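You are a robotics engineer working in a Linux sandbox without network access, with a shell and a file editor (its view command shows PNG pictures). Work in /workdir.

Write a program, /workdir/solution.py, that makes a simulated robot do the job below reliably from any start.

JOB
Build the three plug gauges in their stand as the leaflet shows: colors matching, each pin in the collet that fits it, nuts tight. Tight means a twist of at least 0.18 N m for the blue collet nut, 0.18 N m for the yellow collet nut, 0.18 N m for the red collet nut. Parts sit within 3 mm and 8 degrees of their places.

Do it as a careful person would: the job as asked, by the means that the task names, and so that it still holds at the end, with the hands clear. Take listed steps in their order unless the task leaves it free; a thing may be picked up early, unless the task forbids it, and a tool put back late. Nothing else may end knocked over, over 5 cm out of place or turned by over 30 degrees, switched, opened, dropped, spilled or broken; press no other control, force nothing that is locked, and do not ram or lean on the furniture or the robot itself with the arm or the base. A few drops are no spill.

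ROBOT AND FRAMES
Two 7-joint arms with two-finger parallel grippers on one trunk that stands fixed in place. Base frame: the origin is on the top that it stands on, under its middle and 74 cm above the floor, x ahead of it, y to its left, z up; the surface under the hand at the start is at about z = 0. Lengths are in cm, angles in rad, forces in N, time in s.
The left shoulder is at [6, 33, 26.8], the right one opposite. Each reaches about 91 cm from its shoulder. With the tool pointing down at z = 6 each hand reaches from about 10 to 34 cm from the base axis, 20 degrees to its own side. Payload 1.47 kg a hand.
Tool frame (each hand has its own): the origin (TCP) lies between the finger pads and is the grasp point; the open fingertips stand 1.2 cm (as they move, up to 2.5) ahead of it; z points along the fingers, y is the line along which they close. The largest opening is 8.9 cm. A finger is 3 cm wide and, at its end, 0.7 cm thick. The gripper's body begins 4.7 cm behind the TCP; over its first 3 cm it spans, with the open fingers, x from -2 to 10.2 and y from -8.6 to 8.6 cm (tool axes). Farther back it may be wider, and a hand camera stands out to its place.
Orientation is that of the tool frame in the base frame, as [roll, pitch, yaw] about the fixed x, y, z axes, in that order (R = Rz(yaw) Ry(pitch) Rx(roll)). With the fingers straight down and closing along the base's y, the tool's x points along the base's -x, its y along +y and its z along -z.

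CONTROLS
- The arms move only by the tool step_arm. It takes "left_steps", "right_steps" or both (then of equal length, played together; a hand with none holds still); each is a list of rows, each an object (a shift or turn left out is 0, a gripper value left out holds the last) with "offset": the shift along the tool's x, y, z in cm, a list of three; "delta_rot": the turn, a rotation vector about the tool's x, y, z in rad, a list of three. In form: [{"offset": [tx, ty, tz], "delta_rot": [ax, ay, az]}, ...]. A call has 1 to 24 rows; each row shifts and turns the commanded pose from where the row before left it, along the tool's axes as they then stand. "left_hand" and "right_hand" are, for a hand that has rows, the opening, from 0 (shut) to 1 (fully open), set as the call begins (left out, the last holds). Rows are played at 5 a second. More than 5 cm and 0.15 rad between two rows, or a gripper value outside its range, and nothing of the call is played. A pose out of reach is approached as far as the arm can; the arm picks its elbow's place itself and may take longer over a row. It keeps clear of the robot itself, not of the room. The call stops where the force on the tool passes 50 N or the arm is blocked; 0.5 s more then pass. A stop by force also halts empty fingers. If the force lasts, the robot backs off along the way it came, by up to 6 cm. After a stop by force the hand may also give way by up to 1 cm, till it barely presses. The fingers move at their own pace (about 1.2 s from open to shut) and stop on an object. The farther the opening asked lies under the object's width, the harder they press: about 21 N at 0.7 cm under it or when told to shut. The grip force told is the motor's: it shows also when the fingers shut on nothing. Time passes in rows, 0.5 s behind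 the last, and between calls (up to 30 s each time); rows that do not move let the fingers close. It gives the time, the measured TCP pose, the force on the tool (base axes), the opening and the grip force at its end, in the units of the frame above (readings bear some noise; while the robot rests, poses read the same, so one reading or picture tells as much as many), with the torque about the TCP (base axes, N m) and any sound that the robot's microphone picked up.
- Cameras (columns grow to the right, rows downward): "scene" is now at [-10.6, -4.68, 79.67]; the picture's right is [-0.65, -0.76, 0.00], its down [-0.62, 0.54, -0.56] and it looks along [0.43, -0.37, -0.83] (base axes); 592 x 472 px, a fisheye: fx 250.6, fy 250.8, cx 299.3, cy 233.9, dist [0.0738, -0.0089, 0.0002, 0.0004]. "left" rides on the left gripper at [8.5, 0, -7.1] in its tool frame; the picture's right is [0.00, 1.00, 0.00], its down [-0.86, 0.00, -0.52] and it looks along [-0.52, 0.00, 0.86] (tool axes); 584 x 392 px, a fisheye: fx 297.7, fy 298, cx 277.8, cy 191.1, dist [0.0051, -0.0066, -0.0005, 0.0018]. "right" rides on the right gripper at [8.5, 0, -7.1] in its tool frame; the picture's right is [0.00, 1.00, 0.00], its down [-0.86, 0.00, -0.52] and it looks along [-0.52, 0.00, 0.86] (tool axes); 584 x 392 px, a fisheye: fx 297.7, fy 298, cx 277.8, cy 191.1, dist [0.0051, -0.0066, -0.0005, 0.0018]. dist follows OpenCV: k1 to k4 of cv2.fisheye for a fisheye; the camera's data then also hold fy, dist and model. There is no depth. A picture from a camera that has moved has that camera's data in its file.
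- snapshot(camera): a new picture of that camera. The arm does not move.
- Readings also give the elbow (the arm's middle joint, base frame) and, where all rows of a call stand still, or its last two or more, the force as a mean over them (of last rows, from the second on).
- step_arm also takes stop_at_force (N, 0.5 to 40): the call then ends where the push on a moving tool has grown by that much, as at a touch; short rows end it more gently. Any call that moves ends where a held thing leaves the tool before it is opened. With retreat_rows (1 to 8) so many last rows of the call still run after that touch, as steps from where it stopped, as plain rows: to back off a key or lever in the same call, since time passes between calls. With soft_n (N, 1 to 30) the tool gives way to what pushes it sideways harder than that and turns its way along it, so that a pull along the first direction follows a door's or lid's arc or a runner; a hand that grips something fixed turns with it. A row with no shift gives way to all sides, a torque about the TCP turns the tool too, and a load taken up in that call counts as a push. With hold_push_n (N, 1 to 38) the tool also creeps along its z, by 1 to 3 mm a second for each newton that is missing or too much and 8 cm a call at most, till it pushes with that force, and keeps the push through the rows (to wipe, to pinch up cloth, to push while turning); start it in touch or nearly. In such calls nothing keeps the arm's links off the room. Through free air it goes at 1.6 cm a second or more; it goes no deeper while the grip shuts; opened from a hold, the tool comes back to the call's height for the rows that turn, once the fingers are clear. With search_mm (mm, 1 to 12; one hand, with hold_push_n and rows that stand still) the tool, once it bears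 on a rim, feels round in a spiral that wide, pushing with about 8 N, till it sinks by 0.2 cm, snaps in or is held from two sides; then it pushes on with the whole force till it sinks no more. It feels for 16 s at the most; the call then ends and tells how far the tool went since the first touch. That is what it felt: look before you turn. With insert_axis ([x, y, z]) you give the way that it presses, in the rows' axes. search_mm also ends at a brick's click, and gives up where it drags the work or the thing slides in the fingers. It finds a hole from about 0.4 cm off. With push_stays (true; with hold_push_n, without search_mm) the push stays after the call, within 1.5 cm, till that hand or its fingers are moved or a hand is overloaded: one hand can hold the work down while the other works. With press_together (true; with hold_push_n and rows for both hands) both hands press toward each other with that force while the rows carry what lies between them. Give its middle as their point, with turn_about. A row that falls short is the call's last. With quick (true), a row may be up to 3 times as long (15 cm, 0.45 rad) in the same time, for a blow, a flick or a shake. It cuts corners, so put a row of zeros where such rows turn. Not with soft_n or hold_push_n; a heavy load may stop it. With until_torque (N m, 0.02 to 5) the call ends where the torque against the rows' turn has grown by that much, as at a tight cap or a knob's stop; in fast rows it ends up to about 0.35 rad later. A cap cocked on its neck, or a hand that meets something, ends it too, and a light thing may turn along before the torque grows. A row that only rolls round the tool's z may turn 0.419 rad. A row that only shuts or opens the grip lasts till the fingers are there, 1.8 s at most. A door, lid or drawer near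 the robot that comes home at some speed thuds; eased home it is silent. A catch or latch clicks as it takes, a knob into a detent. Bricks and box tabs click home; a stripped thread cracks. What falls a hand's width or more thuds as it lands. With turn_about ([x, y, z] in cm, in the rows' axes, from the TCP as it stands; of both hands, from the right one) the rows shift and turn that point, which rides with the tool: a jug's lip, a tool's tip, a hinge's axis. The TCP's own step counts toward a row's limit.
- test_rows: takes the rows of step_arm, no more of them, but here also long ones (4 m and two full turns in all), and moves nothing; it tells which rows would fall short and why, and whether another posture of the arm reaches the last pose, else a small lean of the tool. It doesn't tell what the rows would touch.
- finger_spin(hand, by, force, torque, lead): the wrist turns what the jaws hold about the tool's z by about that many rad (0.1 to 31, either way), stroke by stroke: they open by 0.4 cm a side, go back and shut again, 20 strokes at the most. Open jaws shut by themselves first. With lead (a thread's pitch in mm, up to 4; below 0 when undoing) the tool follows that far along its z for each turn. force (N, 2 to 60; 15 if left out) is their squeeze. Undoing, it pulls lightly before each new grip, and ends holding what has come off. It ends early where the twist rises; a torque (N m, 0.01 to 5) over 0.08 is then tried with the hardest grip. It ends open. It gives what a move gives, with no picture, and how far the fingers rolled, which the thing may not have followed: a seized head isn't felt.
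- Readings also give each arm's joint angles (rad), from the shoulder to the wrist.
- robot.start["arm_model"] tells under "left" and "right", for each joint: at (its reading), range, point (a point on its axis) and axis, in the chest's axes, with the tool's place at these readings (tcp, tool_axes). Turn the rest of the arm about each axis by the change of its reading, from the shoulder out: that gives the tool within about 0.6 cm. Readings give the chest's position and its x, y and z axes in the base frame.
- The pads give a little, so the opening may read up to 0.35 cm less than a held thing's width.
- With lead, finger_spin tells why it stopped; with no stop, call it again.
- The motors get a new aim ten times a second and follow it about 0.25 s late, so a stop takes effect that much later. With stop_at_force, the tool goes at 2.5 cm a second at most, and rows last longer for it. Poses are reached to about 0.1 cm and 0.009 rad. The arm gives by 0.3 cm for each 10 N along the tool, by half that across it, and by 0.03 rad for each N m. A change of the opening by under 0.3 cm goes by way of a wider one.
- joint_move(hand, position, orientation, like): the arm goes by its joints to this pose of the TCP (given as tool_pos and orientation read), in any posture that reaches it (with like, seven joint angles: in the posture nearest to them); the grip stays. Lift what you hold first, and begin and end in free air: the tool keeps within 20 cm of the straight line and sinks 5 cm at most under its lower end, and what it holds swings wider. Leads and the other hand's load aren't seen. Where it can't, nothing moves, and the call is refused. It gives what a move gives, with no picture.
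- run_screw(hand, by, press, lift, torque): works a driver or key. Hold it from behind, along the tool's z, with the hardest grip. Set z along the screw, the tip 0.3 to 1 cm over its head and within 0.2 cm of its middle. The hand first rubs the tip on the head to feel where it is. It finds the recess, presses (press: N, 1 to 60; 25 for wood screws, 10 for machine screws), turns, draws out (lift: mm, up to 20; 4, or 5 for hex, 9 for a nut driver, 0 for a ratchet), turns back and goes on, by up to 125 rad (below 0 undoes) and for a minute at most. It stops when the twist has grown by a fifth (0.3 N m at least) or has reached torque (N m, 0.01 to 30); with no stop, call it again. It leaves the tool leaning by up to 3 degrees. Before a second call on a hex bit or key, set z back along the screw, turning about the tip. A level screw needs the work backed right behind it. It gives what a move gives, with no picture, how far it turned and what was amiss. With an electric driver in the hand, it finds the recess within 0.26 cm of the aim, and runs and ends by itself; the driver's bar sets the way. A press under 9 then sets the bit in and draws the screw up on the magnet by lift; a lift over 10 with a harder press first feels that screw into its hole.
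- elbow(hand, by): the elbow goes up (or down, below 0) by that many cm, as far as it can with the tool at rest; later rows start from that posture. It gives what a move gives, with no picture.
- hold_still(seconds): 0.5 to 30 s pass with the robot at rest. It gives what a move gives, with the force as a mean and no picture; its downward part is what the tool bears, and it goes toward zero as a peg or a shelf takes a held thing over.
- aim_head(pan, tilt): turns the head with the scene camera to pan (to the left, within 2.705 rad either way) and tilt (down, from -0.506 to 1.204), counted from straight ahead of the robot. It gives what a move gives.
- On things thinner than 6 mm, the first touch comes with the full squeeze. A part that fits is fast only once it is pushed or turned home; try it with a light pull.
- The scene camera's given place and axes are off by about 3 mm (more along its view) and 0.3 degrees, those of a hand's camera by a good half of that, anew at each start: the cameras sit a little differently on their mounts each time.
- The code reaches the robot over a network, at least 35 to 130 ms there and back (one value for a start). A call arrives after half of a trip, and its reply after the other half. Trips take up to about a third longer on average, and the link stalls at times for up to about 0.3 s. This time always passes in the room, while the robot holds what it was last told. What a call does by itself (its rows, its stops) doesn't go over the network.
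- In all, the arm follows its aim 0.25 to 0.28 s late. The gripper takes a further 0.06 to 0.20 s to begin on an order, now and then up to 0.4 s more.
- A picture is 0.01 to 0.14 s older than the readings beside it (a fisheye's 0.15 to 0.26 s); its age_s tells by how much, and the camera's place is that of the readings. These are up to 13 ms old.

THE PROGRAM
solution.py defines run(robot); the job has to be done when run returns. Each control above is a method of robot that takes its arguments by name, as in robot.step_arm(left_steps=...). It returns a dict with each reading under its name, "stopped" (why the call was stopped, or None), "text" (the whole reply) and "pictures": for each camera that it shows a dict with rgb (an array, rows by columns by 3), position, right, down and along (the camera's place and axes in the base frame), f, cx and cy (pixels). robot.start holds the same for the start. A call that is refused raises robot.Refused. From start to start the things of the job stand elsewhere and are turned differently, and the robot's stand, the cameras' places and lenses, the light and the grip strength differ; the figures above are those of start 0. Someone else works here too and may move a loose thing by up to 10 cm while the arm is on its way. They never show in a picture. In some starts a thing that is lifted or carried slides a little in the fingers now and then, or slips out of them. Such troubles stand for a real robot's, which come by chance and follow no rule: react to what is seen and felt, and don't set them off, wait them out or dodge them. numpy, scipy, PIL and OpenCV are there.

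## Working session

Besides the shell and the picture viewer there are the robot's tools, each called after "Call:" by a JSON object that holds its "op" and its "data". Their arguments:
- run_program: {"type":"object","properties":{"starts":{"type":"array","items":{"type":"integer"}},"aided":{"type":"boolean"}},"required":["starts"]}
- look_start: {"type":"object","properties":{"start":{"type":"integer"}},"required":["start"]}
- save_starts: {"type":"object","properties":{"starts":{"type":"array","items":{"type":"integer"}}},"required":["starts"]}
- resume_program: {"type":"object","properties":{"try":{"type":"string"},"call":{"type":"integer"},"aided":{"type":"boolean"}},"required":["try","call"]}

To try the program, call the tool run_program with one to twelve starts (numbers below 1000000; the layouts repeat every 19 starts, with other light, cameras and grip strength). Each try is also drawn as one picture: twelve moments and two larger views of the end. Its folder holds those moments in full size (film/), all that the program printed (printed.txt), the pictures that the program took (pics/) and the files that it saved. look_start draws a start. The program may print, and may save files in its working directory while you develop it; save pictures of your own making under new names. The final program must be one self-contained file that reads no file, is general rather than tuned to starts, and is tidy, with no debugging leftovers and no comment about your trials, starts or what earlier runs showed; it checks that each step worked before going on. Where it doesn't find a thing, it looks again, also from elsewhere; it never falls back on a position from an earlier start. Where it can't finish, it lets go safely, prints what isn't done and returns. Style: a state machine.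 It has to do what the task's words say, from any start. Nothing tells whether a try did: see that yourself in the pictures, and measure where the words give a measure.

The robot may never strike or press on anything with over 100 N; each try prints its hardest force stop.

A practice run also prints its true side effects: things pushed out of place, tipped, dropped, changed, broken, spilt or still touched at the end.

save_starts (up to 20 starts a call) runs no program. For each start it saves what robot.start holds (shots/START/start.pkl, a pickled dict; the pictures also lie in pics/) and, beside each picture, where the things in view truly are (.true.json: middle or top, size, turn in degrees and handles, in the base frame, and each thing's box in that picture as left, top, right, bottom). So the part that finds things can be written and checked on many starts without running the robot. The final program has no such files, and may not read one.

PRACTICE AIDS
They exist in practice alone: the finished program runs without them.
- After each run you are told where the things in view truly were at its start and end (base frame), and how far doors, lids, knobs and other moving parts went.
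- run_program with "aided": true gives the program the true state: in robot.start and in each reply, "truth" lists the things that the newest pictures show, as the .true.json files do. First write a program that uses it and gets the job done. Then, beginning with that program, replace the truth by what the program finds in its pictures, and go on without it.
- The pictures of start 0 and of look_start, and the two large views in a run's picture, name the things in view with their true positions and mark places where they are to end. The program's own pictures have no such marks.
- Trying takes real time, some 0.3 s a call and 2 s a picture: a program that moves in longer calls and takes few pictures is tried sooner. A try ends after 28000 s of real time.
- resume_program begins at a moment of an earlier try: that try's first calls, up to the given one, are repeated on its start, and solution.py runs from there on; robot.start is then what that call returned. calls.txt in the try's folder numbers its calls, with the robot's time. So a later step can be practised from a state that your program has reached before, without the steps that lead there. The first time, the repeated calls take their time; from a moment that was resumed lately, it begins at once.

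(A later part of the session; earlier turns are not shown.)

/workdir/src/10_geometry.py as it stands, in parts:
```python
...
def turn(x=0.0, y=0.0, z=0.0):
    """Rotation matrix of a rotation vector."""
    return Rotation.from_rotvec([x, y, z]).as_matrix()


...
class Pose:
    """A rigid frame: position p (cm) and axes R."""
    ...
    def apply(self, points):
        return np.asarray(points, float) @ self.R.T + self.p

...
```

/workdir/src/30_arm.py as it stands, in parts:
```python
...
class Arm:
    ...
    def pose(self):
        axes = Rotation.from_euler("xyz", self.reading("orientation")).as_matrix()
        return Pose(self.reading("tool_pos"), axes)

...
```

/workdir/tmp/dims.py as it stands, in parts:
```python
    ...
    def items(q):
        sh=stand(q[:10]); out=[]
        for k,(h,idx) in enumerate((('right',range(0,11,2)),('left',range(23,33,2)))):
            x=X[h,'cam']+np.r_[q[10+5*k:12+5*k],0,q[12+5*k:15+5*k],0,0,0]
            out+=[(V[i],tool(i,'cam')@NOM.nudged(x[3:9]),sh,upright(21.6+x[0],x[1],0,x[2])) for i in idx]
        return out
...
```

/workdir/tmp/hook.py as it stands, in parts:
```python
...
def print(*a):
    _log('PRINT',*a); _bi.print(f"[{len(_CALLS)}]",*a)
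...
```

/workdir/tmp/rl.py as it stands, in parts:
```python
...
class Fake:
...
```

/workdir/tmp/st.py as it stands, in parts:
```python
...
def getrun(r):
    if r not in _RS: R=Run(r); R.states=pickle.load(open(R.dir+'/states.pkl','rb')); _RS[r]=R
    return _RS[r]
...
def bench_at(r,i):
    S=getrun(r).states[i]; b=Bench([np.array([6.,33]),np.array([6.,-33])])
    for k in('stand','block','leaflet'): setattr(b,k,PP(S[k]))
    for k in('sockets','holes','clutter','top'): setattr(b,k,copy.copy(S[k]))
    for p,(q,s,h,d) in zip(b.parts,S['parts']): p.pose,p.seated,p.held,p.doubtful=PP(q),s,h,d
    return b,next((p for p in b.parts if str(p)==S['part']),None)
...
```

View /workdir/tmp/a.png

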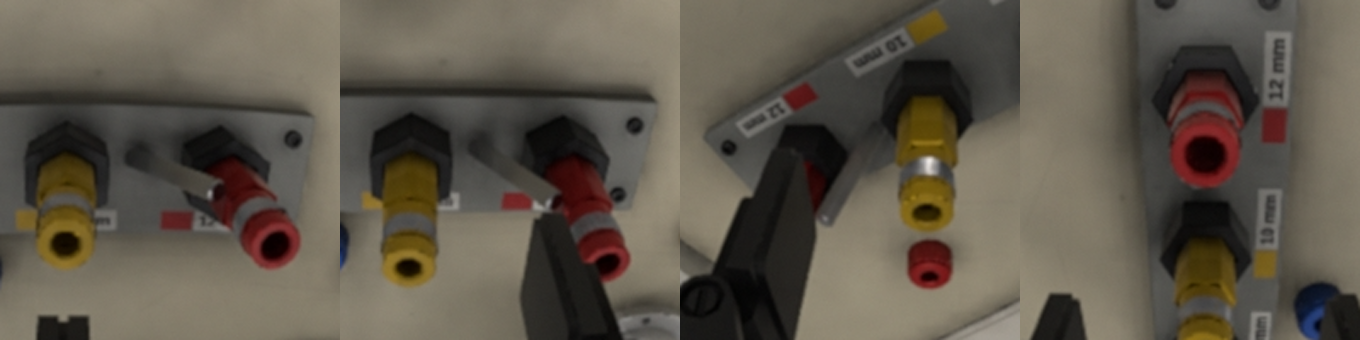

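View /workdir/runs/023_start117/film/07_668s.png

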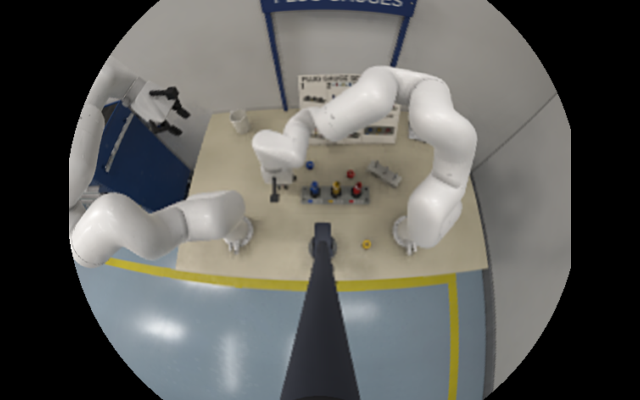

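```bash
cd /workdir && cat > tmp/t80.py <<'EOF'
exec(open('/workdir/tmp/st.py').read())
np.set_printoptions(precision=1,suppress=True,linewidth=200)
def fk(model,q):
    T=Pose(); pts=[]
    for at,point,axis,a in zip(model['at'],model['point'],model['axis'],q):
        pts.append(T.apply(point)); T=T@Pose(point)@Pose(R=turn(*np.array(axis)*(a-at)))@Pose(-np.array(point))
    return np.array(pts+[T.apply(model['tcp'])])+[0,0,26.81]
if __name__=='__main__':
    R=getrun('023_start117'); M=Fake(R).start['arm_model']['right']
    print({k:np.round(v,2).tolist() for k,v in M.items() if k in('range',)})
    for i in (452,457,458,459,488,489,491):
        r=R.calls[i-1][2]; print(i,np.round(r['right_joint angles'],2).tolist(),fk(M,r['right_joint angles'])[3:].round(1).tolist())
    print(R.calls[457][2]['text'][560:1200])
    b,_=bench_at('023_start117',461); print([(str(p),p.pose.p) for p in b.parts if p.pose is not None])
    rows=R.calls[487][1]['right_steps']; r=R.calls[458][2]; P=Pose(r['right_tool_pos'],Rotation.from_euler('xyz',r['right_orientation']).as_matrix())
    for k,row in enumerate(rows):
        P=P@Pose(row['offset'],turn(*row.get('delta_rot',[0,0,0]))); print(k+1,P.p,np.degrees([P.yaw,P.lean]).round(),P.apply([0,0,-24.7]),end=' | ')
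EOF
python3 tmp/t80.py
```

```text
{'range': [[-3.05, 3.05], [-2.02, 2.06], [-3.05, 3.05], [-0.05, 3.16], [-3.05, 3.05], [-1.66, 3.11], [-3.05, 3.05]]}
452 [0.7, 0.45, 0.55, 2.04, -0.34, 0.74, -1.65] [[17.1, -20.0, 51.2], [22.8, 7.9, 30.7], [22.8, 7.9, 30.7], [23.6, 15.4, 21.0], [23.5, 15.4, 6.0]]
457 [1.27, 1.1, 0.46, 1.56, 1.45, -1.44, -0.63] [[12.1, -5.4, 36.0], [3.8, 19.3, 12.4], [3.8, 19.3, 12.4], [15.7, 16.3, 13.7], [29.1, 17.8, 7.0]]
458 [1.28, 1.13, 0.46, 1.5, 1.47, -1.46, -0.64] [[11.9, -5.0, 35.1], [3.9, 20.4, 12.2], [3.9, 20.4, 12.2], [15.7, 16.9, 13.6], [29.1, 17.9, 7.1]]
459 [1.34, 1.04, 0.38, 1.52, 1.56, -1.41, -0.66] [[10.6, -5.5, 37.3], [4.0, 20.6, 14.7], [4.0, 20.6, 14.7], [15.7, 16.9, 16.0], [29.1, 17.9, 9.5]]
488 [1.04, 0.74, 0.32, 2.29, 0.21, -1.02, -0.27] [[16.5, -11.9, 45.0], [13.2, 1.8, 12.8], [13.2, 1.8, 12.8], [19.5, 12.1, 15.2], [24.5, 24.6, 8.6]]
489 [1.03, 0.63, 0.34, 2.33, 0.24, -0.95, -0.27] [[15.5, -13.8, 47.5], [13.1, 1.8, 16.2], [13.1, 1.8, 16.2], [19.4, 12.1, 18.5], [24.5, 24.6, 11.9]]
491 [2.14, 0.95, -1.05, 1.99, 0.08, 0.39, 1.34] [[-3.8, -9.2, 41.8], [19.0, 10.6, 23.9], [19.0, 10.6, 23.9], [27.0, 18.0, 18.1], [37.4, 18.0, 7.3]]
 -0.639]
right_elbow: [12.03, -4.99, 35.19]
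right hand out of reach, approached as far as the arm can: row 1 (row 1: the arm would meet the robot's body; short by 0.3 cm and 0.087 rad)
right joints allow a turn about the tool's z of: [3.665, -2.269]
chest position: [-0.03, -0.0, 26.8]
chest axes: [[1.0, 0.0, 0.0], [0.0, 1.0, 0.0], [0.0, 0.0, 1.0]]
head pan, tilt: [0.0, 1.201]
[('blue handle', array([21.5,  3. ,  1.2])), ('yellow handle', array([21.6, -5. ,  1.2])), ('red handle', array([ 21.5, -13. ,   1.2])), ('blue collet', array([21.5,  3. ,  7.4])), ('yellow collet', array([21.5, -5. ,  7.4])), ('red collet', array([24.6, 15.4,  6.2])), ('blue pin', array([ 27.4, -28.9,   0.5])), ('yellow pin', array([ 32.7, -21.6,   0.5])), ('red pin', array([ 30.1, -25.2,   0.5])), ('blue nut', array([34. ,  5.4,  0. ])), ('yellow nut', array([  1.4, -15.9,   0. ])), ('red nut', array([ 30. , -11.4,   0. ]))]
1 [29.1 17.9  9.4] [-175.   64.] [ 6.9 16.2 20.2] | 2 [29.  18.7  9.5] [-168.   64.] [ 7.1 14.3 20.2] | 3 [28.8 19.5  9.5] [-161.   64.] [ 7.7 12.4 20.2] | 4 [28.7 20.4  9.6] [-154.   65.] [ 8.6 10.6 20.2] | 5 [28.5 21.2  9.6] [-146.   65.] [ 9.8  9.  20.2] | 6 [28.4 22.1  9.4] [-139.   65.] [11.3  7.6 20. ] | 7 [28.2 23.   9.2] [-132.   65.] [13.1  6.5 19.8] | 8 [28.  23.9  9. ] [-125.   65.] [15.2  5.6 19.5] | 9 [27.9 24.8  8.8] [-118.   65.] [17.4  5.  19.3] | 10 [27.7 25.8  8.7] [-110.   65.] [19.8  4.9 19.1] | 11 [27.5 26.8  8.5] [-103.   65.] [22.3  5.  18.8] | 12 [27.3 27.9  8.3] [-96.  65.] [24.9  5.5 18.6] | 13 [27.2 28.9  8.1] [-89.  65.] [27.5  6.4 18.3] | 14 [27.  30.   7.9] [-82.  65.] [30.1  7.8 18.1] | 15 [26.8 31.1  7.7] [-75.  66.] [32.7  9.5 17.9] | 16 [26.5 32.3  7.5] [-67.  66.] [35.2 11.5 17.6] | 17 [26.3 33.4  7.3] [-60.  66.] [37.6 13.9 17.4] | 18 [26.3 33.4  6.3] [-60.  66.] [37.6 13.9 16.4] | 
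```

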